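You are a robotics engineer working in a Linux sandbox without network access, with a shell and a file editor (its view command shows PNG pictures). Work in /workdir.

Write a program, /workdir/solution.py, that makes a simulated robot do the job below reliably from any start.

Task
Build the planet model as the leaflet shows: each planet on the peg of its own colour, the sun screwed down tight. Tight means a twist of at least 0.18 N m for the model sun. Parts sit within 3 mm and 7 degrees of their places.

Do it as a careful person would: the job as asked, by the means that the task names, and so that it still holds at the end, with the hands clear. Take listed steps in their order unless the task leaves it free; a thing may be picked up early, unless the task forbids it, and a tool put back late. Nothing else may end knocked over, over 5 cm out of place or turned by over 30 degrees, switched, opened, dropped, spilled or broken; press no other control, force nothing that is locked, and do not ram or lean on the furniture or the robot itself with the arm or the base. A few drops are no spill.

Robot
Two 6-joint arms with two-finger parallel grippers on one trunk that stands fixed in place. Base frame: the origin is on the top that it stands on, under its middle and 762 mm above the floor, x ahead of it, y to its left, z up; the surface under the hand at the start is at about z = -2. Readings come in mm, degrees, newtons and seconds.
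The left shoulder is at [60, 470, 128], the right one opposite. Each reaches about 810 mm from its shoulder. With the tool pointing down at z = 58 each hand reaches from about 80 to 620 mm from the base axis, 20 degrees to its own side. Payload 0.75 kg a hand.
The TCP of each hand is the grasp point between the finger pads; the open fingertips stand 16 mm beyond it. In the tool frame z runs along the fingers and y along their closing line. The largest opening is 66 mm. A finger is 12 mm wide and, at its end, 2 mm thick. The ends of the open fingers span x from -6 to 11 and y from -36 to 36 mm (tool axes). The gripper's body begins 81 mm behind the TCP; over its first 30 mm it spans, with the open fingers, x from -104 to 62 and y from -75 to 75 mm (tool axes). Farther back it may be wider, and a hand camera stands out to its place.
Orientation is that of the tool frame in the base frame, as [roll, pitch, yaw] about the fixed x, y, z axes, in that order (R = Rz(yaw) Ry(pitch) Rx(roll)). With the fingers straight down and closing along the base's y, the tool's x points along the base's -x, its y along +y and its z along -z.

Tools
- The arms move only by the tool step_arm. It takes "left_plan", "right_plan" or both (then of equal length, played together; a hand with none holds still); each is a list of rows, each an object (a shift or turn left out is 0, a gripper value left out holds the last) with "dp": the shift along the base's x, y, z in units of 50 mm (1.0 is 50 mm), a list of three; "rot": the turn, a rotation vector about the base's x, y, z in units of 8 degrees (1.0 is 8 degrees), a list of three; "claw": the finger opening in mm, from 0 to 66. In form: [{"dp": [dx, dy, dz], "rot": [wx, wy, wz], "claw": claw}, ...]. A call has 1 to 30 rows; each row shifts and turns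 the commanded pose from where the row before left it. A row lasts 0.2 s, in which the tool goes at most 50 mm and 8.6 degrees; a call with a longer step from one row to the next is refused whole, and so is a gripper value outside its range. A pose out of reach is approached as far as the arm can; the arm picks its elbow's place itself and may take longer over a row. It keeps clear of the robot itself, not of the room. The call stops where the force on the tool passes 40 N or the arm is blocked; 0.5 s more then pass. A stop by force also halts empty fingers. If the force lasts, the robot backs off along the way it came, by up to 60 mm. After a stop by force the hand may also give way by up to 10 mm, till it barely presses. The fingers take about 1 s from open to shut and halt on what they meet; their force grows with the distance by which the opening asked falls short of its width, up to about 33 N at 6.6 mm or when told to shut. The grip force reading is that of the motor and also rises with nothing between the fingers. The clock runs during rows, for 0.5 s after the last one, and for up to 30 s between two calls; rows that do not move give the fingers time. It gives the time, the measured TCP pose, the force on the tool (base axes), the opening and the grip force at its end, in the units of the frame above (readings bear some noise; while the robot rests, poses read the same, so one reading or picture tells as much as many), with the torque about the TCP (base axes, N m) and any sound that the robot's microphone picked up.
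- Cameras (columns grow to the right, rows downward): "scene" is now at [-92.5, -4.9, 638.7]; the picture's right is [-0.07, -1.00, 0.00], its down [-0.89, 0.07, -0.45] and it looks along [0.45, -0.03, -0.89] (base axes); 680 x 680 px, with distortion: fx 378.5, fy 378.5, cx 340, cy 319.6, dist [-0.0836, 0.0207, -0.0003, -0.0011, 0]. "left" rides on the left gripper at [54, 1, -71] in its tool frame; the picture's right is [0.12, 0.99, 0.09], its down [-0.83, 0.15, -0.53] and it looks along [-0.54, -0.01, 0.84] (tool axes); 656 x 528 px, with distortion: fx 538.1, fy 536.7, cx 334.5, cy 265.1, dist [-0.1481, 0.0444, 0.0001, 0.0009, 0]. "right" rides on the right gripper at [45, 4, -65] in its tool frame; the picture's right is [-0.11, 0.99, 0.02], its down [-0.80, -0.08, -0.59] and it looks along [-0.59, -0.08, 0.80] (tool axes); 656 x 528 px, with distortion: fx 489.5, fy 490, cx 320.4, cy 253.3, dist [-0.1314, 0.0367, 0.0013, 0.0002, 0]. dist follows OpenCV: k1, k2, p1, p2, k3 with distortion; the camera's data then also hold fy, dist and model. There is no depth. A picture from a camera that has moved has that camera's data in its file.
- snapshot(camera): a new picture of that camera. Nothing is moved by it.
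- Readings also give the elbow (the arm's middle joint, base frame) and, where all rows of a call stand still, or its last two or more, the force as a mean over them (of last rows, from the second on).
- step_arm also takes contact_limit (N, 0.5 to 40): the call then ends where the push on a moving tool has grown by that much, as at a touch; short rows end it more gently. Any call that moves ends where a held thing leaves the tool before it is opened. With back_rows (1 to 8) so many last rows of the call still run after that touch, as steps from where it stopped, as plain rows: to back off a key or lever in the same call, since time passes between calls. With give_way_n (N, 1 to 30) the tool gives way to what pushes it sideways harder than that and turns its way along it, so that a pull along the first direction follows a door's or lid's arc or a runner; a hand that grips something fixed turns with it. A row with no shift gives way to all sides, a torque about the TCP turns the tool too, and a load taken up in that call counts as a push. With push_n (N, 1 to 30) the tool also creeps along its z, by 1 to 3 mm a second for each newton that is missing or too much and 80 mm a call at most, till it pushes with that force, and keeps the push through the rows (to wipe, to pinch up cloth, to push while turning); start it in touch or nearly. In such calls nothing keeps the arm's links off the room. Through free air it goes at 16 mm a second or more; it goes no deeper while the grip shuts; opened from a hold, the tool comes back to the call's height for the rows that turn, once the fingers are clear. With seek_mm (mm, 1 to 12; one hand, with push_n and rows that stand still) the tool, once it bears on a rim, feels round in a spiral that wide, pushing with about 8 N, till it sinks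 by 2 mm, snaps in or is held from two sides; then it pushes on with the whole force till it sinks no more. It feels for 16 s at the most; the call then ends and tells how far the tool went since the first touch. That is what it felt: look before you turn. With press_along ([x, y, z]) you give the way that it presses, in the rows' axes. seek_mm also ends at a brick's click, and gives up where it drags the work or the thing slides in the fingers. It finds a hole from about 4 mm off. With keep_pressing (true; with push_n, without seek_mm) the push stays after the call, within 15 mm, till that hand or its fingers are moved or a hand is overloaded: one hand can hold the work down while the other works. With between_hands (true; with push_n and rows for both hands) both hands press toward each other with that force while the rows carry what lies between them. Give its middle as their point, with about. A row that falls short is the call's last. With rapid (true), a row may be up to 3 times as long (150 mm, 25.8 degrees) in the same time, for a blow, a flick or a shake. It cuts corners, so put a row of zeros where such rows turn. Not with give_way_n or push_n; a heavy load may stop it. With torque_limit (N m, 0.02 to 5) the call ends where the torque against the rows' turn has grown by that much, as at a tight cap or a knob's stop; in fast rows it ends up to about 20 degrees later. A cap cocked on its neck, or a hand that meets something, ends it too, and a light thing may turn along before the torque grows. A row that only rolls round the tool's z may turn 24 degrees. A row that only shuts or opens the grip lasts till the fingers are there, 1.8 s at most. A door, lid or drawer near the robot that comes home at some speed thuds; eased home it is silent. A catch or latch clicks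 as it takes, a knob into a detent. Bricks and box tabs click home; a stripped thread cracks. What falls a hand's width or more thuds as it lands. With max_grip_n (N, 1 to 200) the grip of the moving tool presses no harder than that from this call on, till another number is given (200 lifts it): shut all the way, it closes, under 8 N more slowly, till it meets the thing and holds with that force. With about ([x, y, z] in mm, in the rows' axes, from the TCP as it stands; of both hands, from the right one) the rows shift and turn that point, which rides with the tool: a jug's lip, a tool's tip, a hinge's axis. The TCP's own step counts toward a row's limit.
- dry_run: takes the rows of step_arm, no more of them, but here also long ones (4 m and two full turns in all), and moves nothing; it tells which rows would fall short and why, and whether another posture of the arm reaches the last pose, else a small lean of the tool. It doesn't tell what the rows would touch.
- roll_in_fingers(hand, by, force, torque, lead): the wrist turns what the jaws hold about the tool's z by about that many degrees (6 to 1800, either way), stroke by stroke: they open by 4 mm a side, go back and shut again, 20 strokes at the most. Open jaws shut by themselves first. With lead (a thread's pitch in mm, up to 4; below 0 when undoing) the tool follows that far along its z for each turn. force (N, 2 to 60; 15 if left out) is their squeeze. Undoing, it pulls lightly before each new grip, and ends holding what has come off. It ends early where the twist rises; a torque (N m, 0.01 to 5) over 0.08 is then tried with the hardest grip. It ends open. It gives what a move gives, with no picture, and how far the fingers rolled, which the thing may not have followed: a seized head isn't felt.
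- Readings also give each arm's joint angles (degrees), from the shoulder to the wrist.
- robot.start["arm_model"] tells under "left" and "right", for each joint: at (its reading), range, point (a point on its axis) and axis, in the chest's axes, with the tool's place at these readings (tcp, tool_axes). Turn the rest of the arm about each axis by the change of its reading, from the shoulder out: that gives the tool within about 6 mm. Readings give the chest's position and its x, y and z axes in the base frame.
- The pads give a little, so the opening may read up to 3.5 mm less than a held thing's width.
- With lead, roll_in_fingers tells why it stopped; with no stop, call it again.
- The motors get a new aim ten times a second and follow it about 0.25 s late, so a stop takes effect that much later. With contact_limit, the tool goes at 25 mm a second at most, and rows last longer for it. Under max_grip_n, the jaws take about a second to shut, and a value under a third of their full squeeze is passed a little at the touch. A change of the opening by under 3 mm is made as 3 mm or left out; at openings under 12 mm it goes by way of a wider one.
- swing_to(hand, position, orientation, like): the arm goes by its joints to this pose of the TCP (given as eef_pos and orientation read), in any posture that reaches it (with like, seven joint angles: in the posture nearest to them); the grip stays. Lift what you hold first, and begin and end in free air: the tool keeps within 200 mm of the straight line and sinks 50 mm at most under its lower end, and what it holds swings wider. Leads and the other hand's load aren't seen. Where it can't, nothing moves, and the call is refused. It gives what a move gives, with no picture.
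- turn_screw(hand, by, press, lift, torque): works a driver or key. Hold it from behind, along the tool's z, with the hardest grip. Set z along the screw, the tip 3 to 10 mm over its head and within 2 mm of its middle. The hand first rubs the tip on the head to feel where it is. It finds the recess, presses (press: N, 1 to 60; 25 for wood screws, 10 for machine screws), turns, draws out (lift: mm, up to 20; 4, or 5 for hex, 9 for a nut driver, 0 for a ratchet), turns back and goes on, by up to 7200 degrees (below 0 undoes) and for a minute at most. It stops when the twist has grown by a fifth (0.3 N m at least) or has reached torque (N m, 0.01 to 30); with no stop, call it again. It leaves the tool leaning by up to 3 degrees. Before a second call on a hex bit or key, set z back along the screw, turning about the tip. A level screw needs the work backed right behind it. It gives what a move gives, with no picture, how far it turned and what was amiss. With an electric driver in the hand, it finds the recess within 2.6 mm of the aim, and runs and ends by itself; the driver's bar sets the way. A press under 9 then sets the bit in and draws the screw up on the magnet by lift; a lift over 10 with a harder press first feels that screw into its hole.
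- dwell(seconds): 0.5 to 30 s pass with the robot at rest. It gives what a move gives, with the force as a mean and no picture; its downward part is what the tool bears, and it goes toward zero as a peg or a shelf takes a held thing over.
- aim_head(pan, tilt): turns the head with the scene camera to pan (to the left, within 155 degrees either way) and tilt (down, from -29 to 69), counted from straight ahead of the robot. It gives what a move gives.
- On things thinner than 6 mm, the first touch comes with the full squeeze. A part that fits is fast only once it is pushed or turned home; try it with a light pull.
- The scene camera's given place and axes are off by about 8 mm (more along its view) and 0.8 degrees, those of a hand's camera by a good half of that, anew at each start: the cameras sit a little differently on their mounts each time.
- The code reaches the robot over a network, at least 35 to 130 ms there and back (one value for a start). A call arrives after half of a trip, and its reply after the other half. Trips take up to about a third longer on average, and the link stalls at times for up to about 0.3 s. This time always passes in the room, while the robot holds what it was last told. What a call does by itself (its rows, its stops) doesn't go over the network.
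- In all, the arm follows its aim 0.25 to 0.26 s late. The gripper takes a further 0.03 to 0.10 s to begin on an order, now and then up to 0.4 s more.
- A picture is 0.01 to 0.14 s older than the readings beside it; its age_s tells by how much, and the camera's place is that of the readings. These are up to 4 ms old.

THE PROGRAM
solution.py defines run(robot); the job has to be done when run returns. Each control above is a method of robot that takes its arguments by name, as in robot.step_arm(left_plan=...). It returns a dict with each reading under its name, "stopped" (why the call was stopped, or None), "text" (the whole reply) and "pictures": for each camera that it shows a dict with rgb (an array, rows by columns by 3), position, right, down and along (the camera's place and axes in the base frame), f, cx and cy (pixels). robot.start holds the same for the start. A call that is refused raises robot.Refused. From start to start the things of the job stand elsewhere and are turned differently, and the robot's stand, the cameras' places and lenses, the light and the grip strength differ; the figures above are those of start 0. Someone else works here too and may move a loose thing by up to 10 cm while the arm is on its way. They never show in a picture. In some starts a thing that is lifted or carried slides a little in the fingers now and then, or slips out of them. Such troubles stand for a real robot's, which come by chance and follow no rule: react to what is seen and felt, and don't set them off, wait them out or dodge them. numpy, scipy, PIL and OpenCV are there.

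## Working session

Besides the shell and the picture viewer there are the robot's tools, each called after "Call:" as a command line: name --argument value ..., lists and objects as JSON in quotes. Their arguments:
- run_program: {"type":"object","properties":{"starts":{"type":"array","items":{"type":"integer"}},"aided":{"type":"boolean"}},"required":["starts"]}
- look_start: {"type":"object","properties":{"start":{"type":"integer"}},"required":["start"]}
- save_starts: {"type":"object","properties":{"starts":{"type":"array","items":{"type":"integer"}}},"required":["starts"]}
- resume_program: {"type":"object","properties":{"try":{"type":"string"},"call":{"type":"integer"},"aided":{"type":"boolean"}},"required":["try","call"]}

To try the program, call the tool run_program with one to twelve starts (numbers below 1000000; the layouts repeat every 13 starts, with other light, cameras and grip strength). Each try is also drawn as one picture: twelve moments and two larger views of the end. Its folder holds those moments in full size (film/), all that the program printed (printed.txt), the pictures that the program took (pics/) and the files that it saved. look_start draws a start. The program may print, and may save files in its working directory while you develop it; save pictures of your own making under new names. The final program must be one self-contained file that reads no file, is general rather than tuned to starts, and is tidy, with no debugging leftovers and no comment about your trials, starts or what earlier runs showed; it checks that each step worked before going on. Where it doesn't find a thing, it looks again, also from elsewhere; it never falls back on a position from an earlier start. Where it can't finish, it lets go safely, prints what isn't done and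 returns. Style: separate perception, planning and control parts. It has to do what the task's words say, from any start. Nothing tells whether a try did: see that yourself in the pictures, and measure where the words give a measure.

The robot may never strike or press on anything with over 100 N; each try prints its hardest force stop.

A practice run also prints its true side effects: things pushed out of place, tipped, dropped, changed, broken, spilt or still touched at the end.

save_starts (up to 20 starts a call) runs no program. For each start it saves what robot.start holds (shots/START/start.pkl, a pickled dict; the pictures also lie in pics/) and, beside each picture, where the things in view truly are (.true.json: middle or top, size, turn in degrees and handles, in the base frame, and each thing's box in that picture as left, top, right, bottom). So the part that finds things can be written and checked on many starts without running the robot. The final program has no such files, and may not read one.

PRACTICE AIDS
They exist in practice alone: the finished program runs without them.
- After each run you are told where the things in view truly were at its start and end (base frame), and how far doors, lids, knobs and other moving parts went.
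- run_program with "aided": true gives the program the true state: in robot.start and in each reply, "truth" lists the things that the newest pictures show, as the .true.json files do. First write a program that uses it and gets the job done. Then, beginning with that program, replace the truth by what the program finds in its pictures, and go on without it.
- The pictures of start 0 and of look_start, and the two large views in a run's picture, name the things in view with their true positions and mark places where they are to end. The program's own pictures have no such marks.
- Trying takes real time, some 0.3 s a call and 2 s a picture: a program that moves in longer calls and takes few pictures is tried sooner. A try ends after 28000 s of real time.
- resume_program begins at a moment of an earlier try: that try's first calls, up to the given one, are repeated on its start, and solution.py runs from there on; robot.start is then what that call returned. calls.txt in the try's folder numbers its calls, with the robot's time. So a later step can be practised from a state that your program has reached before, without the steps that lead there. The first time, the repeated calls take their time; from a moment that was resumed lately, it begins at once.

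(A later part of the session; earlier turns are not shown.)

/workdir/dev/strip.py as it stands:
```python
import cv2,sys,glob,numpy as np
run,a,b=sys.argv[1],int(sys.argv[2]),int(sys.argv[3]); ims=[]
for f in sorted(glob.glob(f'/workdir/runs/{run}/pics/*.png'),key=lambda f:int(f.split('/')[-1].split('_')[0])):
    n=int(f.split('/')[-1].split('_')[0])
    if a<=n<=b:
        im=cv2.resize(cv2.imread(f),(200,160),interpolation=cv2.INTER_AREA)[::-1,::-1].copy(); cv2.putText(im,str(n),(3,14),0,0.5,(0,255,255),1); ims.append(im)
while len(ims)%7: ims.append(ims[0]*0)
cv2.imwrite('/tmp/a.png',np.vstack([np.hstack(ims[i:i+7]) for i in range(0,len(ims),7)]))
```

Call:
run_program --starts '[300,301,302,303,304,305,306,307,308,309,310,311]' --aided false

```text
start 300: the program ran to its end; ended at 1092 s after 611 calls; force stops 0; side effects: none; picture: runs/040_start300/film.png
truly, at the start (base frame, mm): star base middle [294.0, -115.0, 37.0], turned -69.0 degrees; white orbit arm middle [262.0, 175.0, 21.0], turned 88.0 degrees; orange orbit arm middle [316.0, 172.0, 21.0], turned 86.0 degrees; pink orbit arm middle [375.0, 194.0, 21.0], turned 88.0 degrees; purple orbit arm middle [427.0, 177.0, 21.0], turned -119.0 degrees; planet mercury middle [304.0, -469.0, 16.0], turned 134.0 degrees; planet venus middle [208.0, -336.0, 18.0], turned 96.0 degrees; planet earth middle [366.0, -417.0, 18.0], turned 69.0 degrees; planet mars middle [219.0, -480.0, 17.0], turned 72.0 degrees; planet jupiter middle [295.0, -393.0, 26.0], turned -122.0 degrees; planet saturn middle [227.0, -393.0, 22.0], turned 45.0 degrees; planet uranus middle [367.0, -311.0, 21.0], turned 152.0 degrees; planet neptune middle [285.0, -351.0, 20.0], turned -175.0 degrees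; planet ring middle [427.0, 83.0, 15.0], turned 82.0 degrees; model sun middle [361.0, -477.0, 36.0], turned 119.0 degrees; wooden star middle [398.0, 526.0, 0.0], turned 142.0 degrees
truly, at the end (base frame, mm): star base middle [243.0, -52.0, 37.0], turned -126.0 degrees; white orbit arm middle [240.0, -55.0, 29.0], turned -128.0 degrees; orange orbit arm middle [237.0, -47.0, 41.0], turned 142.0 degrees; pink orbit arm middle [244.0, -57.0, 52.0], turned -82.0 degrees; purple orbit arm middle [248.0, -51.0, 64.0], turned 7.0 degrees; planet mercury middle [204.0, -56.0, 79.0], turned 76.0 degrees; planet venus middle [291.0, -45.0, 81.0], turned -105.0 degrees; planet earth middle [235.0, 2.0, 70.0], turned 94.0 degrees; planet mars middle [253.0, -117.0, 68.0], turned -7.0 degrees; planet jupiter middle [301.0, -97.0, 65.0], turned -115.0 degrees; planet saturn middle [174.0, 4.0, 62.0], turned 9.0 degrees; planet uranus middle [300.0, 20.0, 49.0], turned 145.0 degrees; planet neptune middle [181.0, -130.0, 48.0], turned -137.0 degrees; planet ring middle [174.0, 3.0, 67.0], turned 75.0 degrees; model sun middle [243.0, -52.0, 99.0], turned -70.0 degrees; blunt pencil middle [350.0, 397.0, 1.0], turned 86.0 degrees
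truly, parts that move: motif dial turns from 0 (shut) to 70 (open) degrees: 70 at the start, 70 to 70 on the way, 70 at the end; bead heat press switch slides from 0 (shut) to 14 (open) mm: 0 at the start, 0 to 0 on the way, 0 at the end
The sun is tight at 0.38 N m.
Trying again: stopped in row 9 (right hand): the held thing left the tool; the commanded pose is now the measured one.
The planet model is built.

start 301: the program ran to its end; ended at 1033 s after 576 calls; force stops 0; side effects: none; picture: runs/040_start301/film.png
truly, at the start (base frame, mm): star base middle [292.0, -87.0, 33.0], turned -71.0 degrees; white orbit arm middle [232.0, 183.0, 18.0], turned 84.0 degrees; orange orbit arm middle [293.0, 179.0, 18.0], turned 101.0 degrees; pink orbit arm middle [333.0, 193.0, 18.0], turned 105.0 degrees; purple orbit arm middle [396.0, 193.0, 18.0], turned 124.0 degrees; planet mercury middle [250.0, -290.0, 12.0], turned -122.0 degrees; planet venus middle [366.0, -375.0, 14.0], turned -177.0 degrees; planet earth middle [328.0, -267.0, 14.0], turned 7.0 degrees; planet mars middle [326.0, -422.0, 13.0], turned 93.0 degrees; planet jupiter middle [299.0, -366.0, 22.0], turned 32.0 degrees; planet saturn middle [226.0, -353.0, 18.0], turned 123.0 degrees; planet uranus middle [398.0, -258.0, 17.0], turned -37.0 degrees; planet neptune middle [259.0, -440.0, 16.0], turned -91.0 degrees; planet ring middle [370.0, 93.0, 12.0], turned -73.0 degrees; model sun middle [381.0, -444.0, 32.0], turned 88.0 degrees; parts tray middle [313.0, -356.0, -1.0], turned -90.0 degrees
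truly, at the end (base frame, mm): star base middle [228.0, -26.0, 33.0], turned -129.0 degrees; white orbit arm middle [225.0, -30.0, 25.0], turned -131.0 degrees; orange orbit arm middle [222.0, -21.0, 36.0], turned 139.0 degrees; pink orbit arm middle [228.0, -32.0, 48.0], turned -85.0 degrees; purple orbit arm middle [233.0, -25.0, 59.0], turned 4.0 degrees; planet mercury middle [190.0, -29.0, 74.0], turned -131.0 degrees; planet venus middle [276.0, -23.0, 76.0], turned -68.0 degrees; planet earth middle [223.0, 28.0, 65.0], turned -19.0 degrees; planet mars middle [233.0, -91.0, 64.0], turned 158.0 degrees; planet jupiter middle [283.0, -73.0, 61.0], turned 69.0 degrees; planet saturn middle [161.0, 31.0, 57.0], turned -128.0 degrees; planet uranus middle [287.0, 41.0, 45.0], turned 27.0 degrees; planet neptune middle [162.0, -101.0, 44.0], turned -28.0 degrees; planet ring middle [161.0, 30.0, 63.0], turned -87.0 degrees; model sun middle [228.0, -26.0, 94.0], turned 28.0 degrees; blunt pencil middle [323.0, 402.0, -3.0], turned 89.0 degrees
truly, parts that move: motif dial turns from 0 (shut) to 70 (open) degrees: 0 at the start, 0 to 0 on the way, 0 at the end; bead heat press switch slides from 0 (shut) to 14 (open) mm: 0 at the start, 0 to 0 on the way, 0 at the end
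The sun is tight at 0.37 N m.
The planet model is built.

start 302: the program ran to its end; ended at 975 s after 567 calls; force stops 0; side effects: none; picture: runs/040_start302/film.png
truly, at the start (base frame, mm): star base middle [355.0, -3.0, 39.0], turned -80.0 degrees; white orbit arm middle [210.0, 218.0, 23.0], turned 89.0 degrees; orange orbit arm middle [261.0, 219.0, 23.0], turned -77.0 degrees; pink orbit arm middle [311.0, 263.0, 23.0], turned 101.0 degrees; purple orbit arm middle [384.0, 239.0, 23.0], turned -96.0 degrees; planet mercury middle [283.0, -261.0, 18.0], turned -111.0 degrees; planet venus middle [284.0, -419.0, 20.0], turned -66.0 degrees; planet earth middle [381.0, -389.0, 20.0], turned 149.0 degrees; planet mars middle [445.0, -308.0, 19.0], turned 92.0 degrees; planet jupiter middle [355.0, -341.0, 28.0], turned -167.0 degrees; planet saturn middle [303.0, -319.0, 24.0], turned -179.0 degrees; planet uranus middle [435.0, -270.0, 23.0], turned -7.0 degrees; planet neptune middle [386.0, -255.0, 22.0], turned -52.0 degrees; planet ring middle [376.0, 146.0, 17.0], turned 85.0 degrees; model sun middle [474.0, -380.0, 38.0], turned 64.0 degrees; parts tray middle [284.0, 223.0, 9.0], turned -84.0 degrees
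truly, at the end (base frame, mm): star base middle [224.0, -7.0, 39.0], turned -127.0 degrees; white orbit arm middle [221.0, -11.0, 31.0], turned -129.0 degrees; orange orbit arm middle [218.0, -2.0, 42.0], turned 141.0 degrees; pink orbit arm middle [225.0, -13.0, 54.0], turned -82.0 degrees; purple orbit arm middle [229.0, -6.0, 65.0], turned 9.0 degrees; planet mercury middle [186.0, -13.0, 80.0], turned -116.0 degrees; planet venus middle [271.0, 1.0, 82.0], turned 79.0 degrees; planet earth middle [217.0, 46.0, 71.0], turned -156.0 degrees; planet mars middle [233.0, -71.0, 70.0], turned 86.0 degrees; planet jupiter middle [281.0, -52.0, 67.0], turned -130.0 degrees; planet saturn middle [155.0, 48.0, 64.0], turned -126.0 degrees; planet uranus middle [281.0, 64.0, 51.0], turned 76.0 degrees; planet neptune middle [161.0, -84.0, 50.0], turned -14.0 degrees; planet ring middle [155.0, 48.0, 69.0], turned -133.0 degrees; model sun middle [224.0, -7.0, 100.0], turned 73.0 degrees; blunt pencil middle [243.0, 457.0, 3.0], turned 99.0 degrees
truly, parts that move: motif dial turns from 0 (shut) to 70 (open) degrees: 0 at the start, 0 to 0 on the way, 0 at the end; bead heat press switch slides from 0 (shut) to 14 (open) mm: 0 at the start, 0 to 0 on the way, 0 at the end
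The sun is tight at 0.33 N m.
The planet model is built.

start 303: the program ran to its end; ended at 1369 s after 786 calls; force stops 0; side effects: none; picture: runs/040_start303/film.png
truly, at the start (base frame, mm): star base middle [312.0, -92.0, 39.0], turned -102.0 degrees; white orbit arm middle [266.0, 149.0, 22.0], turned 93.0 degrees; orange orbit arm middle [312.0, 162.0, 22.0], turned -86.0 degrees; pink orbit arm middle [360.0, 158.0, 22.0], turned 97.0 degrees; purple orbit arm middle [407.0, 171.0, 22.0], turned 119.0 degrees; planet mercury middle [267.0, -335.0, 18.0], turned 19.0 degrees; planet venus middle [398.0, -398.0, 20.0], turned 90.0 degrees; planet earth middle [257.0, -475.0, 20.0], turned 16.0 degrees; planet mars middle [339.0, -478.0, 19.0], turned -93.0 degrees; planet jupiter middle [339.0, -384.0, 28.0], turned 3.0 degrees; planet saturn middle [272.0, -398.0, 24.0], turned 24.0 degrees; planet uranus middle [405.0, -353.0, 23.0], turned 161.0 degrees; planet neptune middle [351.0, -320.0, 22.0], turned -123.0 degrees; planet ring middle [410.0, 70.0, 16.0], turned 79.0 degrees; model sun middle [408.0, -460.0, 38.0], turned 24.0 degrees; crank sharpener middle [540.0, 407.0, 56.0], turned -84.0 degrees
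truly, at the end (base frame, mm): star base middle [222.0, -70.0, 39.0], turned -127.0 degrees; white orbit arm middle [219.0, -74.0, 31.0], turned -128.0 degrees; orange orbit arm middle [216.0, -65.0, 43.0], turned 141.0 degrees; pink orbit arm middle [222.0, -76.0, 54.0], turned -84.0 degrees; purple orbit arm middle [226.0, -69.0, 66.0], turned 7.0 degrees; planet mercury middle [183.0, -74.0, 81.0], turned 2.0 degrees; planet venus middle [270.0, -64.0, 83.0], turned -156.0 degrees; planet earth middle [215.0, -15.0, 72.0], turned -9.0 degrees; planet mars middle [229.0, -136.0, 71.0], turned -40.0 degrees; planet jupiter middle [280.0, -117.0, 68.0], turned 40.0 degrees; planet saturn middle [151.0, -14.0, 64.0], turned -132.0 degrees; planet uranus middle [279.0, 2.0, 51.0], turned -176.0 degrees; planet neptune middle [159.0, -150.0, 51.0], turned -86.0 degrees; planet ring middle [151.0, -14.0, 70.0], turned 52.0 degrees; model sun middle [222.0, -70.0, 102.0], turned 60.0 degrees; blunt pencil middle [303.0, 412.0, 2.0], turned 92.0 degrees
truly, parts that move: motif dial turns from 0 (shut) to 70 (open) degrees: 0 at the start, 0 to 0 on the way, 0 at the end; bead heat press switch slides from 0 (shut) to 14 (open) mm: 0 at the start, 0 to 0 on the way, 0 at the end
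Trying again: stopped in row 4 (left hand): the held thing left the tool; the commanded pose is now the measured one.
Trying again: the sun has swung between the fingers.
The sun is tight at 0.38 N m.
Trying again: the saturn does not go on.
Trying again: the fingers did not get hold of the ring.
The planet model is built.

start 304: the program ran to its end; ended at 971 s after 568 calls; force stops 0; side effects: none; picture: runs/040_start304/film.png
truly, at the start (base frame, mm): star base middle [338.0, -100.0, 31.0], turned -127.0 degrees; white orbit arm middle [256.0, 170.0, 15.0], turned -96.0 degrees; orange orbit arm middle [307.0, 174.0, 15.0], turned -96.0 degrees; pink orbit arm middle [358.0, 180.0, 15.0], turned -96.0 degrees; purple orbit arm middle [408.0, 176.0, 15.0], turned -96.0 degrees; planet mercury middle [235.0, -473.0, 11.0], turned -86.0 degrees; planet venus middle [378.0, -391.0, 13.0], turned -86.0 degrees; planet earth middle [226.0, -326.0, 13.0], turned -86.0 degrees; planet mars middle [309.0, -469.0, 12.0], turned -86.0 degrees; planet jupiter middle [304.0, -395.0, 20.0], turned -86.0 degrees; planet saturn middle [231.0, -400.0, 17.0], turned -86.0 degrees; planet uranus middle [373.0, -317.0, 16.0], turned -86.0 degrees; planet neptune middle [300.0, -322.0, 15.0], turned -86.0 degrees; planet ring middle [397.0, 77.0, 10.0], turned -96.0 degrees; model sun middle [379.0, -461.0, 30.0], turned -86.0 degrees; wooden star middle [396.0, 530.0, -4.0], turned -37.0 degrees
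truly, at the end (base frame, mm): star base middle [222.0, -45.0, 31.0], turned -135.0 degrees; white orbit arm middle [219.0, -48.0, 24.0], turned -138.0 degrees; orange orbit arm middle [217.0, -39.0, 35.0], turned 133.0 degrees; pink orbit arm middle [222.0, -51.0, 46.0], turned -91.0 degrees; purple orbit arm middle [227.0, -45.0, 58.0], turned -1.0 degrees; planet mercury middle [185.0, -44.0, 72.0], turned 18.0 degrees; planet venus middle [269.0, -46.0, 74.0], turned 18.0 degrees; planet earth middle [223.0, 8.0, 63.0], turned -163.0 degrees; planet mars middle [221.0, -109.0, 62.0], turned -28.0 degrees; planet jupiter middle [271.0, -97.0, 59.0], turned -44.0 degrees; planet saturn middle [164.0, 19.0, 56.0], turned 62.0 degrees; planet uranus middle [288.0, 14.0, 43.0], turned -60.0 degrees; planet neptune middle [149.0, -110.0, 43.0], turned -45.0 degrees; planet ring middle [164.0, 19.0, 61.0], turned -123.0 degrees; model sun middle [222.0, -45.0, 91.0], turned -63.0 degrees; parts tray middle [303.0, -396.0, -1.0], turned -87.0 degrees
truly, parts that move: motif dial turns from 0 (shut) to 70 (open) degrees: 0 at the start, 0 to 0 on the way, 0 at the end; bead heat press switch slides from 0 (shut) to 14 (open) mm: 0 at the start, 0 to 0 on the way, 0 at the end
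The sun is tight at 0.40 N m.
The planet model is built.

start 305: the program ran to its end; ended at 1008 s after 600 calls; force stops 0; side effects: none; picture: runs/040_start305/film.png
truly, at the start (base frame, mm): star base middle [365.0, -123.0, 37.0], turned -114.0 degrees; white orbit arm middle [275.0, 165.0, 20.0], turned -92.0 degrees; orange orbit arm middle [316.0, 171.0, 20.0], turned 89.0 degrees; pink orbit arm middle [383.0, 177.0, 20.0], turned -91.0 degrees; purple orbit arm middle [429.0, 183.0, 20.0], turned 87.0 degrees; planet mercury middle [251.0, -300.0, 16.0], turned 119.0 degrees; planet venus middle [318.0, -486.0, 18.0], turned -58.0 degrees; planet earth middle [408.0, -338.0, 18.0], turned 87.0 degrees; planet mars middle [406.0, -409.0, 17.0], turned 119.0 degrees; planet jupiter middle [326.0, -405.0, 26.0], turned -96.0 degrees; planet saturn middle [392.0, -463.0, 22.0], turned 60.0 degrees; planet uranus middle [359.0, -311.0, 21.0], turned 73.0 degrees; planet neptune middle [273.0, -444.0, 20.0], turned 88.0 degrees; planet ring middle [427.0, 72.0, 15.0], turned 108.0 degrees; model sun middle [247.0, -381.0, 36.0], turned 154.0 degrees; wooden star middle [375.0, 517.0, -1.0], turned 145.0 degrees
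truly, at the end (base frame, mm): star base middle [226.0, -63.0, 37.0], turned -148.0 degrees; white orbit arm middle [222.0, -66.0, 29.0], turned -150.0 degrees; orange orbit arm middle [222.0, -56.0, 41.0], turned 121.0 degrees; pink orbit arm middle [225.0, -69.0, 53.0], turned -104.0 degrees; purple orbit arm middle [231.0, -64.0, 64.0], turned -11.0 degrees; planet mercury middle [188.0, -55.0, 80.0], turned 95.0 degrees; planet venus middle [274.0, -73.0, 82.0], turned 37.0 degrees; planet earth middle [239.0, -10.0, 70.0], turned 89.0 degrees; planet mars middle [210.0, -128.0, 69.0], turned 121.0 degrees; planet jupiter middle [264.0, -127.0, 66.0], turned -48.0 degrees; planet saturn middle [179.0, 15.0, 62.0], turned 121.0 degrees; planet uranus middle [306.0, -16.0, 49.0], turned 105.0 degrees; planet neptune middle [137.0, -116.0, 49.0], turned 150.0 degrees; planet ring middle [180.0, 16.0, 68.0], turned 174.0 degrees; model sun middle [226.0, -63.0, 100.0], turned -19.0 degrees; blunt pencil middle [338.0, 392.0, 1.0], turned 89.0 degrees
truly, parts that move: motif dial turns from 0 (shut) to 70 (open) degrees: 0 at the start, 0 to 0 on the way, 0 at the end; bead heat press switch slides from 0 (shut) to 14 (open) mm: 0 at the start, 0 to 0 on the way, 0 at the end
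The sun is tight at 0.32 N m.
The planet model is built.

start 306: the program ran to its end; ended at 1254 s after 673 calls; force stops 0; side effects: none; picture: runs/040_start306/film.png
truly, at the start (base frame, mm): star base middle [289.0, -9.0, 38.0], turned -71.0 degrees; white orbit arm middle [211.0, 214.0, 22.0], turned 100.0 degrees; orange orbit arm middle [271.0, 239.0, 22.0], turned -79.0 degrees; pink orbit arm middle [314.0, 254.0, 22.0], turned -83.0 degrees; purple orbit arm middle [363.0, 268.0, 22.0], turned -84.0 degrees; planet mercury middle [279.0, -318.0, 17.0], turned -14.0 degrees; planet venus middle [301.0, -467.0, 19.0], turned -160.0 degrees; planet earth middle [369.0, -444.0, 19.0], turned -106.0 degrees; planet mars middle [431.0, -319.0, 18.0], turned -24.0 degrees; planet jupiter middle [341.0, -356.0, 27.0], turned -21.0 degrees; planet saturn middle [284.0, -373.0, 23.0], turned 122.0 degrees; planet uranus middle [399.0, -270.0, 22.0], turned 123.0 degrees; planet neptune middle [324.0, -300.0, 21.0], turned -6.0 degrees; planet ring middle [384.0, 159.0, 16.0], turned 87.0 degrees; model sun middle [434.0, -408.0, 37.0], turned -17.0 degrees; parts tray middle [291.0, 227.0, 7.0], turned -80.0 degrees
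truly, at the end (base frame, mm): star base middle [235.0, -7.0, 38.0], turned -135.0 degrees; white orbit arm middle [231.0, -10.0, 30.0], turned -137.0 degrees; orange orbit arm middle [229.0, -1.0, 42.0], turned 134.0 degrees; pink orbit arm middle [235.0, -13.0, 54.0], turned -90.0 degrees; purple orbit arm middle [240.0, -7.0, 66.0], turned 0.0 degrees; planet mercury middle [195.0, -6.0, 81.0], turned -26.0 degrees; planet venus middle [285.0, -7.0, 83.0], turned 94.0 degrees; planet earth middle [235.0, 49.0, 72.0], turned -58.0 degrees; planet mars middle [235.0, -75.0, 71.0], turned -25.0 degrees; planet jupiter middle [288.0, -61.0, 68.0], turned 21.0 degrees; planet saturn middle [171.0, 59.0, 64.0], turned -164.0 degrees; planet uranus middle [304.0, 57.0, 51.0], turned 139.0 degrees; planet neptune middle [159.0, -77.0, 50.0], turned 38.0 degrees; planet ring middle [170.0, 58.0, 70.0], turned -168.0 degrees; model sun middle [235.0, -7.0, 102.0], turned 143.0 degrees; blunt pencil middle [256.0, 427.0, 1.0], turned 97.0 degrees
truly, parts that move: motif dial turns from 0 (shut) to 70 (open) degrees: 0 at the start, 0 to 0 on the way, 0 at the end
The sun is tight at 0.39 N m.
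Trying again: stopped in row 5 (right hand): the held thing left the tool; the commanded pose is now the measured one.
Trying again: the fingers did not get hold of the venus.
Trying again: the right hand fell short of its goal.
Trying again: the model is not where it was.
Trying again: the model is not where it was.
Trying again: the model is not where it was.
The planet model is built.

start 307: the program ran to its end; ended at 1011 s after 571 calls; force stops 0; side effects: none; picture: runs/040_start307/film.png
truly, at the start (base frame, mm): star base middle [347.0, -97.0, 36.0], turned -65.0 degrees; white orbit arm middle [244.0, 176.0, 20.0], turned 101.0 degrees; orange orbit arm middle [296.0, 210.0, 20.0], turned 87.0 degrees; pink orbit arm middle [360.0, 225.0, 20.0], turned -100.0 degrees; purple orbit arm middle [416.0, 216.0, 20.0], turned 83.0 degrees; planet mercury middle [265.0, -490.0, 16.0], turned -136.0 degrees; planet venus middle [329.0, -445.0, 17.0], turned 25.0 degrees; planet earth middle [369.0, -265.0, 18.0], turned -161.0 degrees; planet mars middle [411.0, -360.0, 17.0], turned -164.0 degrees; planet jupiter middle [342.0, -368.0, 25.0], turned 67.0 degrees; planet saturn middle [265.0, -398.0, 22.0], turned 150.0 degrees; planet uranus middle [281.0, -326.0, 20.0], turned 61.0 degrees; planet neptune middle [209.0, -347.0, 20.0], turned -144.0 degrees; planet ring middle [413.0, 117.0, 15.0], turned -74.0 degrees; model sun middle [395.0, -414.0, 35.0], turned -168.0 degrees; crank sharpener middle [527.0, 419.0, 61.0], turned -82.0 degrees
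truly, at the end (base frame, mm): star base middle [229.0, -41.0, 36.0], turned -131.0 degrees; white orbit arm middle [225.0, -45.0, 29.0], turned -133.0 degrees; orange orbit arm middle [223.0, -36.0, 40.0], turned 137.0 degrees; pink orbit arm middle [229.0, -47.0, 52.0], turned -88.0 degrees; purple orbit arm middle [233.0, -41.0, 63.0], turned 5.0 degrees; planet mercury middle [190.0, -44.0, 78.0], turned -159.0 degrees; planet venus middle [276.0, -37.0, 80.0], turned 164.0 degrees; planet earth middle [227.0, 13.0, 69.0], turned -174.0 degrees; planet mars middle [231.0, -106.0, 68.0], turned -116.0 degrees; planet jupiter middle [283.0, -90.0, 65.0], turned 100.0 degrees; planet saturn middle [163.0, 19.0, 61.0], turned 138.0 degrees; planet uranus middle [290.0, 26.0, 48.0], turned 92.0 degrees; planet neptune middle [160.0, -115.0, 48.0], turned -112.0 degrees; planet ring middle [163.0, 20.0, 67.0], turned 63.0 degrees; model sun middle [229.0, -41.0, 98.0], turned 3.0 degrees; blunt pencil middle [291.0, 413.0, 1.0], turned 94.0 degrees
truly, parts that move: bead heat press switch slides from 0 (shut) to 14 (open) mm: 0 at the start, 0 to 0 on the way, 0 at the end; motif dial turns from 0 (shut) to 70 (open) degrees: 70 at the start, 70 to 70 on the way, 70 at the end
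The sun is tight at 0.32 N m.
The planet model is built.

start 308: the program ran to its end; ended at 1045 s after 606 calls; force stops 0; side effects: none; picture: runs/040_start308/film.png
truly, at the start (base frame, mm): star base middle [334.0, -37.0, 36.0], turned -87.0 degrees; white orbit arm middle [245.0, 210.0, 19.0], turned 100.0 degrees; orange orbit arm middle [296.0, 229.0, 19.0], turned -80.0 degrees; pink orbit arm middle [349.0, 265.0, 19.0], turned -79.0 degrees; purple orbit arm middle [410.0, 263.0, 19.0], turned 114.0 degrees; planet mercury middle [415.0, -331.0, 15.0], turned 45.0 degrees; planet venus middle [303.0, -417.0, 17.0], turned -82.0 degrees; planet earth middle [345.0, -280.0, 18.0], turned -61.0 degrees; planet mars middle [260.0, -280.0, 16.0], turned -57.0 degrees; planet jupiter middle [335.0, -345.0, 25.0], turned -143.0 degrees; planet saturn middle [274.0, -358.0, 22.0], turned -80.0 degrees; planet uranus middle [356.0, -393.0, 20.0], turned 32.0 degrees; planet neptune middle [401.0, -279.0, 20.0], turned 129.0 degrees; planet ring middle [418.0, 157.0, 13.0], turned -77.0 degrees; model sun middle [425.0, -438.0, 35.0], turned -110.0 degrees; parts tray middle [351.0, -346.0, 3.0], turned -89.0 degrees
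truly, at the end (base frame, mm): star base middle [233.0, -14.0, 36.0], turned -132.0 degrees; white orbit arm middle [230.0, -18.0, 29.0], turned -134.0 degrees; orange orbit arm middle [228.0, -8.0, 40.0], turned 136.0 degrees; pink orbit arm middle [234.0, -20.0, 52.0], turned -90.0 degrees; purple orbit arm middle [238.0, -13.0, 64.0], turned 6.0 degrees; planet mercury middle [195.0, -18.0, 79.0], turned 110.0 degrees; planet venus middle [282.0, -9.0, 81.0], turned 58.0 degrees; planet earth middle [234.0, 41.0, 70.0], turned -123.0 degrees; planet mars middle [233.0, -80.0, 68.0], turned -41.0 degrees; planet jupiter middle [286.0, -66.0, 65.0], turned -97.0 degrees; planet saturn middle [169.0, 49.0, 62.0], turned 12.0 degrees; planet uranus middle [297.0, 52.0, 49.0], turned 93.0 degrees; planet neptune middle [163.0, -87.0, 48.0], turned 145.0 degrees; planet ring middle [170.0, 48.0, 67.0], turned 28.0 degrees; model sun middle [233.0, -14.0, 99.0], turned -86.0 degrees; blunt pencil middle [280.0, 443.0, 0.0], turned 96.0 degrees
truly, parts that move: motif dial turns from 0 (shut) to 70 (open) degrees: 0 at the start, 0 to 0 on the way, 0 at the end
The sun is tight at 0.37 N m.
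The planet model is built.

start 309: the program ran to its end; ended at 1107 s after 632 calls; force stops 0; side effects: none; picture: runs/040_start309/film.png
truly, at the start (base frame, mm): star base middle [331.0, -76.0, 31.0], turned -117.0 degrees; white orbit arm middle [234.0, 205.0, 17.0], turned 93.0 degrees; orange orbit arm middle [288.0, 227.0, 17.0], turned -81.0 degrees; pink orbit arm middle [353.0, 217.0, 17.0], turned -80.0 degrees; purple orbit arm middle [402.0, 239.0, 17.0], turned 93.0 degrees; planet mercury middle [244.0, -458.0, 11.0], turned -78.0 degrees; planet venus middle [322.0, -415.0, 12.0], turned -150.0 degrees; planet earth middle [318.0, -297.0, 13.0], turned -68.0 degrees; planet mars middle [383.0, -331.0, 12.0], turned 38.0 degrees; planet jupiter middle [329.0, -374.0, 20.0], turned 78.0 degrees; planet saturn middle [257.0, -366.0, 17.0], turned 36.0 degrees; planet uranus middle [223.0, -326.0, 15.0], turned 34.0 degrees; planet neptune middle [387.0, -268.0, 15.0], turned 97.0 degrees; planet ring middle [409.0, 127.0, 11.0], turned -77.0 degrees; model sun middle [387.0, -399.0, 30.0], turned -52.0 degrees; crank sharpener crank middle [542.0, 358.0, 87.0], turned to 0.0 degrees (shut 0.0, open 360.0)
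truly, at the end (base frame, mm): star base middle [208.0, -16.0, 31.0], turned -123.0 degrees; white orbit arm middle [206.0, -20.0, 23.0], turned -126.0 degrees; orange orbit arm middle [202.0, -12.0, 35.0], turned 144.0 degrees; pink orbit arm middle [209.0, -22.0, 46.0], turned -81.0 degrees; purple orbit arm middle [213.0, -15.0, 57.0], turned 10.0 degrees; planet mercury middle [171.0, -23.0, 72.0], turned -162.0 degrees; planet venus middle [254.0, -8.0, 74.0], turned -21.0 degrees; planet earth middle [200.0, 36.0, 63.0], turned -120.0 degrees; planet mars middle [218.0, -80.0, 62.0], turned 61.0 degrees; planet jupiter middle [267.0, -58.0, 59.0], turned 116.0 degrees; planet saturn middle [138.0, 34.0, 55.0], turned 133.0 degrees; planet uranus middle [261.0, 56.0, 43.0], turned 71.0 degrees; planet neptune middle [150.0, -96.0, 42.0], turned 165.0 degrees; planet ring middle [138.0, 34.0, 61.0], turned -100.0 degrees; model sun middle [208.0, -16.0, 91.0], turned -166.0 degrees; blunt pencil middle [296.0, 425.0, -4.0], turned 93.0 degrees
truly, parts that move: crank sharpener crank turns from 0 (shut) to 360 (open) degrees: 0 at the start, 0 to 0 on the way, 0 at the end; motif dial turns from 0 (shut) to 70 (open) degrees: 0 at the start, 0 to 0 on the way, 0 at the end
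The sun is tight at 0.33 N m.
Trying again: stopped in row 12 (right hand): the held thing left the tool; the commanded pose is now the measured one.
The planet model is built.

start 310: the program ran to its end; ended at 1053 s after 594 calls; force stops 0; side effects: none; picture: runs/040_start310/film.png
truly, at the start (base frame, mm): star base middle [350.0, -88.0, 31.0], turned -97.0 degrees; white orbit arm middle [241.0, 149.0, 15.0], turned 99.0 degrees; orange orbit arm middle [297.0, 183.0, 15.0], turned 96.0 degrees; pink orbit arm middle [367.0, 174.0, 15.0], turned 85.0 degrees; purple orbit arm middle [418.0, 180.0, 15.0], turned -107.0 degrees; planet mercury middle [405.0, -318.0, 11.0], turned 13.0 degrees; planet venus middle [244.0, -272.0, 12.0], turned -96.0 degrees; planet earth middle [357.0, -393.0, 13.0], turned -121.0 degrees; planet mars middle [291.0, -405.0, 12.0], turned 32.0 degrees; planet jupiter middle [358.0, -327.0, 20.0], turned -135.0 degrees; planet saturn middle [260.0, -356.0, 17.0], turned 166.0 degrees; planet uranus middle [421.0, -235.0, 15.0], turned 115.0 degrees; planet neptune middle [332.0, -270.0, 15.0], turned 89.0 degrees; planet ring middle [406.0, 75.0, 9.0], turned 76.0 degrees; model sun middle [433.0, -378.0, 30.0], turned 93.0 degrees; parts tray middle [321.0, 164.0, 1.0], turned -90.0 degrees
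truly, at the end (base frame, mm): star base middle [241.0, -65.0, 31.0], turned -130.0 degrees; white orbit arm middle [238.0, -68.0, 24.0], turned -129.0 degrees; orange orbit arm middle [235.0, -60.0, 35.0], turned 139.0 degrees; pink orbit arm middle [241.0, -70.0, 47.0], turned -85.0 degrees; purple orbit arm middle [246.0, -64.0, 59.0], turned 5.0 degrees; planet mercury middle [202.0, -68.0, 74.0], turned 19.0 degrees; planet venus middle [289.0, -60.0, 76.0], turned -75.0 degrees; planet earth middle [236.0, -11.0, 64.0], turned -176.0 degrees; planet mars middle [246.0, -130.0, 63.0], turned 79.0 degrees; planet jupiter middle [297.0, -113.0, 60.0], turned -101.0 degrees; planet saturn middle [173.0, -6.0, 57.0], turned -101.0 degrees; planet uranus middle [299.0, 7.0, 44.0], turned 136.0 degrees; planet neptune middle [177.0, -142.0, 43.0], turned 110.0 degrees; planet ring middle [173.0, -7.0, 62.0], turned 65.0 degrees; model sun middle [241.0, -65.0, 94.0], turned -64.0 degrees; blunt pencil middle [316.0, 405.0, -5.0], turned 90.0 degrees
truly, parts that move: motif dial turns from 0 (shut) to 70 (open) degrees: 70 at the start, 70 to 70 on the way, 70 at the end; bead heat press switch slides from 0 (shut) to 14 (open) mm: 0 at the start, 0 to 0 on the way, 0 at the end
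The sun is tight at 0.37 N m.
The planet model is built.

start 311: the program ran to its end; ended at 1039 s after 580 calls; force stops 0; side effects: none; picture: runs/040_start311/film.png
truly, at the start (base frame, mm): star base middle [367.0, -35.0, 37.0], turned -110.0 degrees; white orbit arm middle [264.0, 198.0, 20.0], turned 78.0 degrees; orange orbit arm middle [315.0, 220.0, 20.0], turned -102.0 degrees; pink orbit arm middle [363.0, 236.0, 20.0], turned -98.0 degrees; purple orbit arm middle [414.0, 256.0, 20.0], turned 78.0 degrees; planet mercury middle [257.0, -278.0, 16.0], turned -66.0 degrees; planet venus middle [339.0, -247.0, 18.0], turned 102.0 degrees; planet earth middle [396.0, -341.0, 19.0], turned -78.0 degrees; planet mars middle [337.0, -393.0, 17.0], turned -14.0 degrees; planet jupiter middle [336.0, -344.0, 26.0], turned -153.0 degrees; planet saturn middle [251.0, -341.0, 22.0], turned -158.0 degrees; planet uranus middle [421.0, -245.0, 21.0], turned 43.0 degrees; planet neptune middle [263.0, -426.0, 21.0], turned 16.0 degrees; planet ring middle [421.0, 126.0, 15.0], turned 71.0 degrees; model sun middle [426.0, -390.0, 36.0], turned 79.0 degrees; parts tray middle [344.0, -336.0, 4.0], turned -90.0 degrees
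truly, at the end (base frame, mm): star base middle [230.0, -9.0, 37.0], turned -109.0 degrees; white orbit arm middle [229.0, -14.0, 29.0], turned -110.0 degrees; orange orbit arm middle [223.0, -6.0, 40.0], turned 159.0 degrees; pink orbit arm middle [232.0, -14.0, 52.0], turned -65.0 degrees; purple orbit arm middle [234.0, -7.0, 63.0], turned 26.0 degrees; planet mercury middle [195.0, -25.0, 78.0], turned -55.0 degrees; planet venus middle [273.0, 12.0, 80.0], turned -143.0 degrees; planet earth middle [208.0, 39.0, 69.0], turned -69.0 degrees; planet mars middle [257.0, -68.0, 68.0], turned 71.0 degrees; planet jupiter middle [297.0, -35.0, 65.0], turned -114.0 degrees; planet saturn middle [148.0, 22.0, 61.0], turned -58.0 degrees; planet uranus middle [261.0, 74.0, 49.0], turned 8.0 degrees; planet neptune middle [196.0, -102.0, 48.0], turned 27.0 degrees; planet ring middle [148.0, 22.0, 67.0], turned 127.0 degrees; model sun middle [230.0, -9.0, 97.0], turned 178.0 degrees; blunt pencil middle [321.0, 428.0, 2.0], turned 91.0 degrees
truly, parts that move: bead heat press switch slides from 0 (shut) to 14 (open) mm: 0 at the start, 0 to 0 on the way, 0 at the end; motif dial turns from 0 (shut) to 70 (open) degrees: 70 at the start, 70 to 70 on the way, 70 at the end
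The sun is tight at 0.40 N m.
The planet model is built.
```

```bash
cd /workdir; python dev/strip.py 040_start306 365 505
```

```text
(no output)
```

View /tmp/a.png

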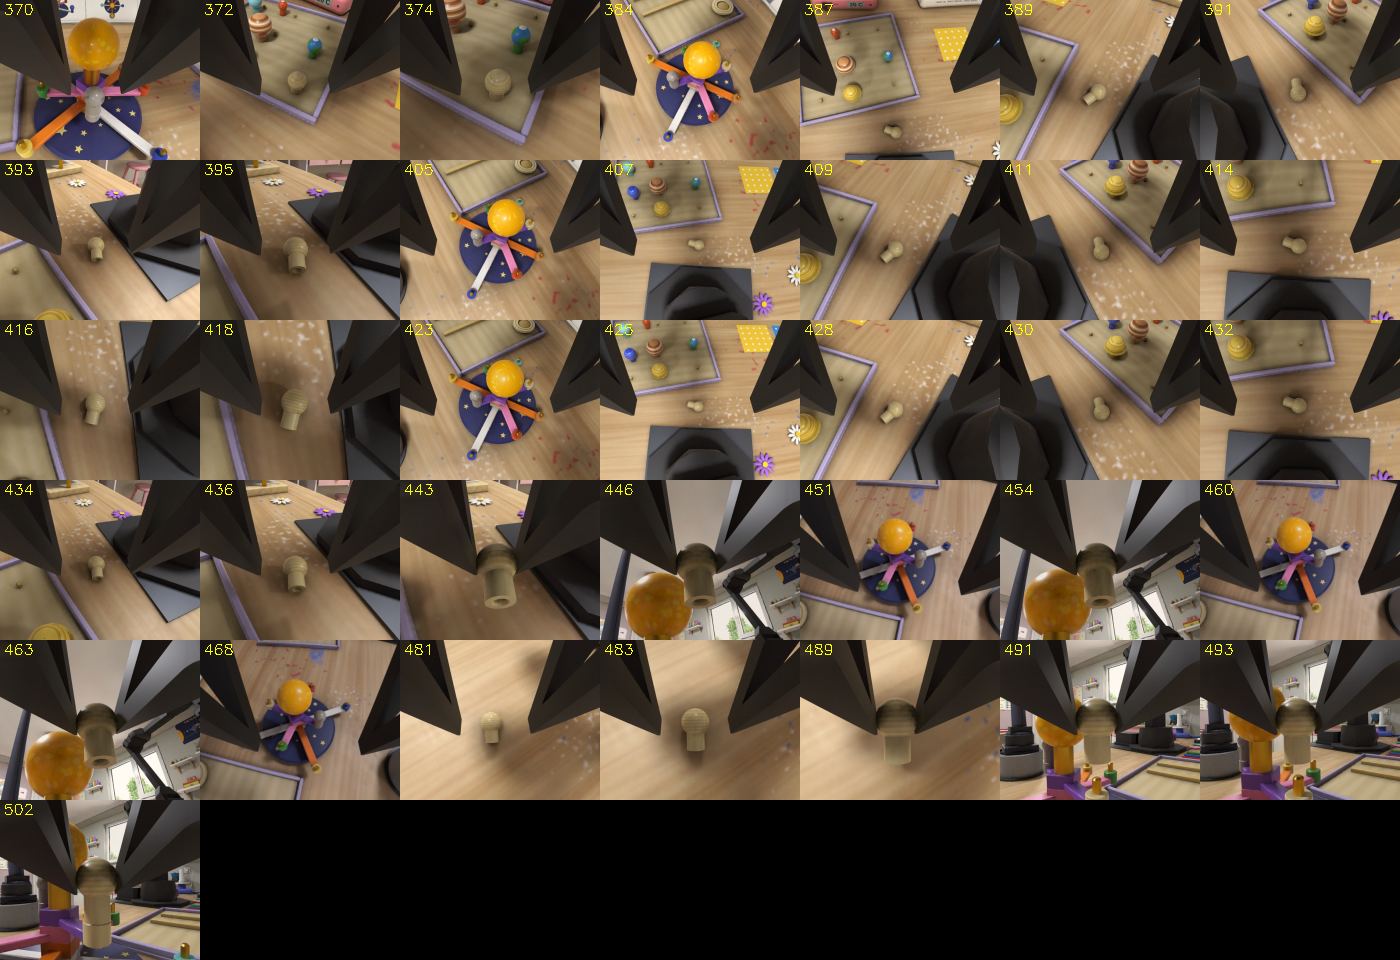

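```bash
cd /workdir; n=$(ls runs/040_start303/pics/*.png | sed 's/.*\///; s/_.*//' | sort -n | tail -1); python dev/strip.py 040_start303 $((n-62)) $n; python - <<'E'
import cv2,glob,numpy as np
a=cv2.imread('/tmp/a.png'); fs=sorted(glob.glob('/workdir/runs/040_start303/film/*.png')); print([f.split('/')[-1] for f in fs][-3:])
ims=[cv2.imread(f) for f in fs[-2:]]; ims=[cv2.resize(i,(700,int(700*i.shape[0]/i.shape[1]))) for i in ims]; h=min(i.shape[0] for i in ims)
cv2.imwrite('/tmp/a.png',np.vstack([a,np.hstack([i[:h] for i in ims])]))
E
```

```text
['09_958s.png', '10_1179s.png', '11_1369s.png']
```

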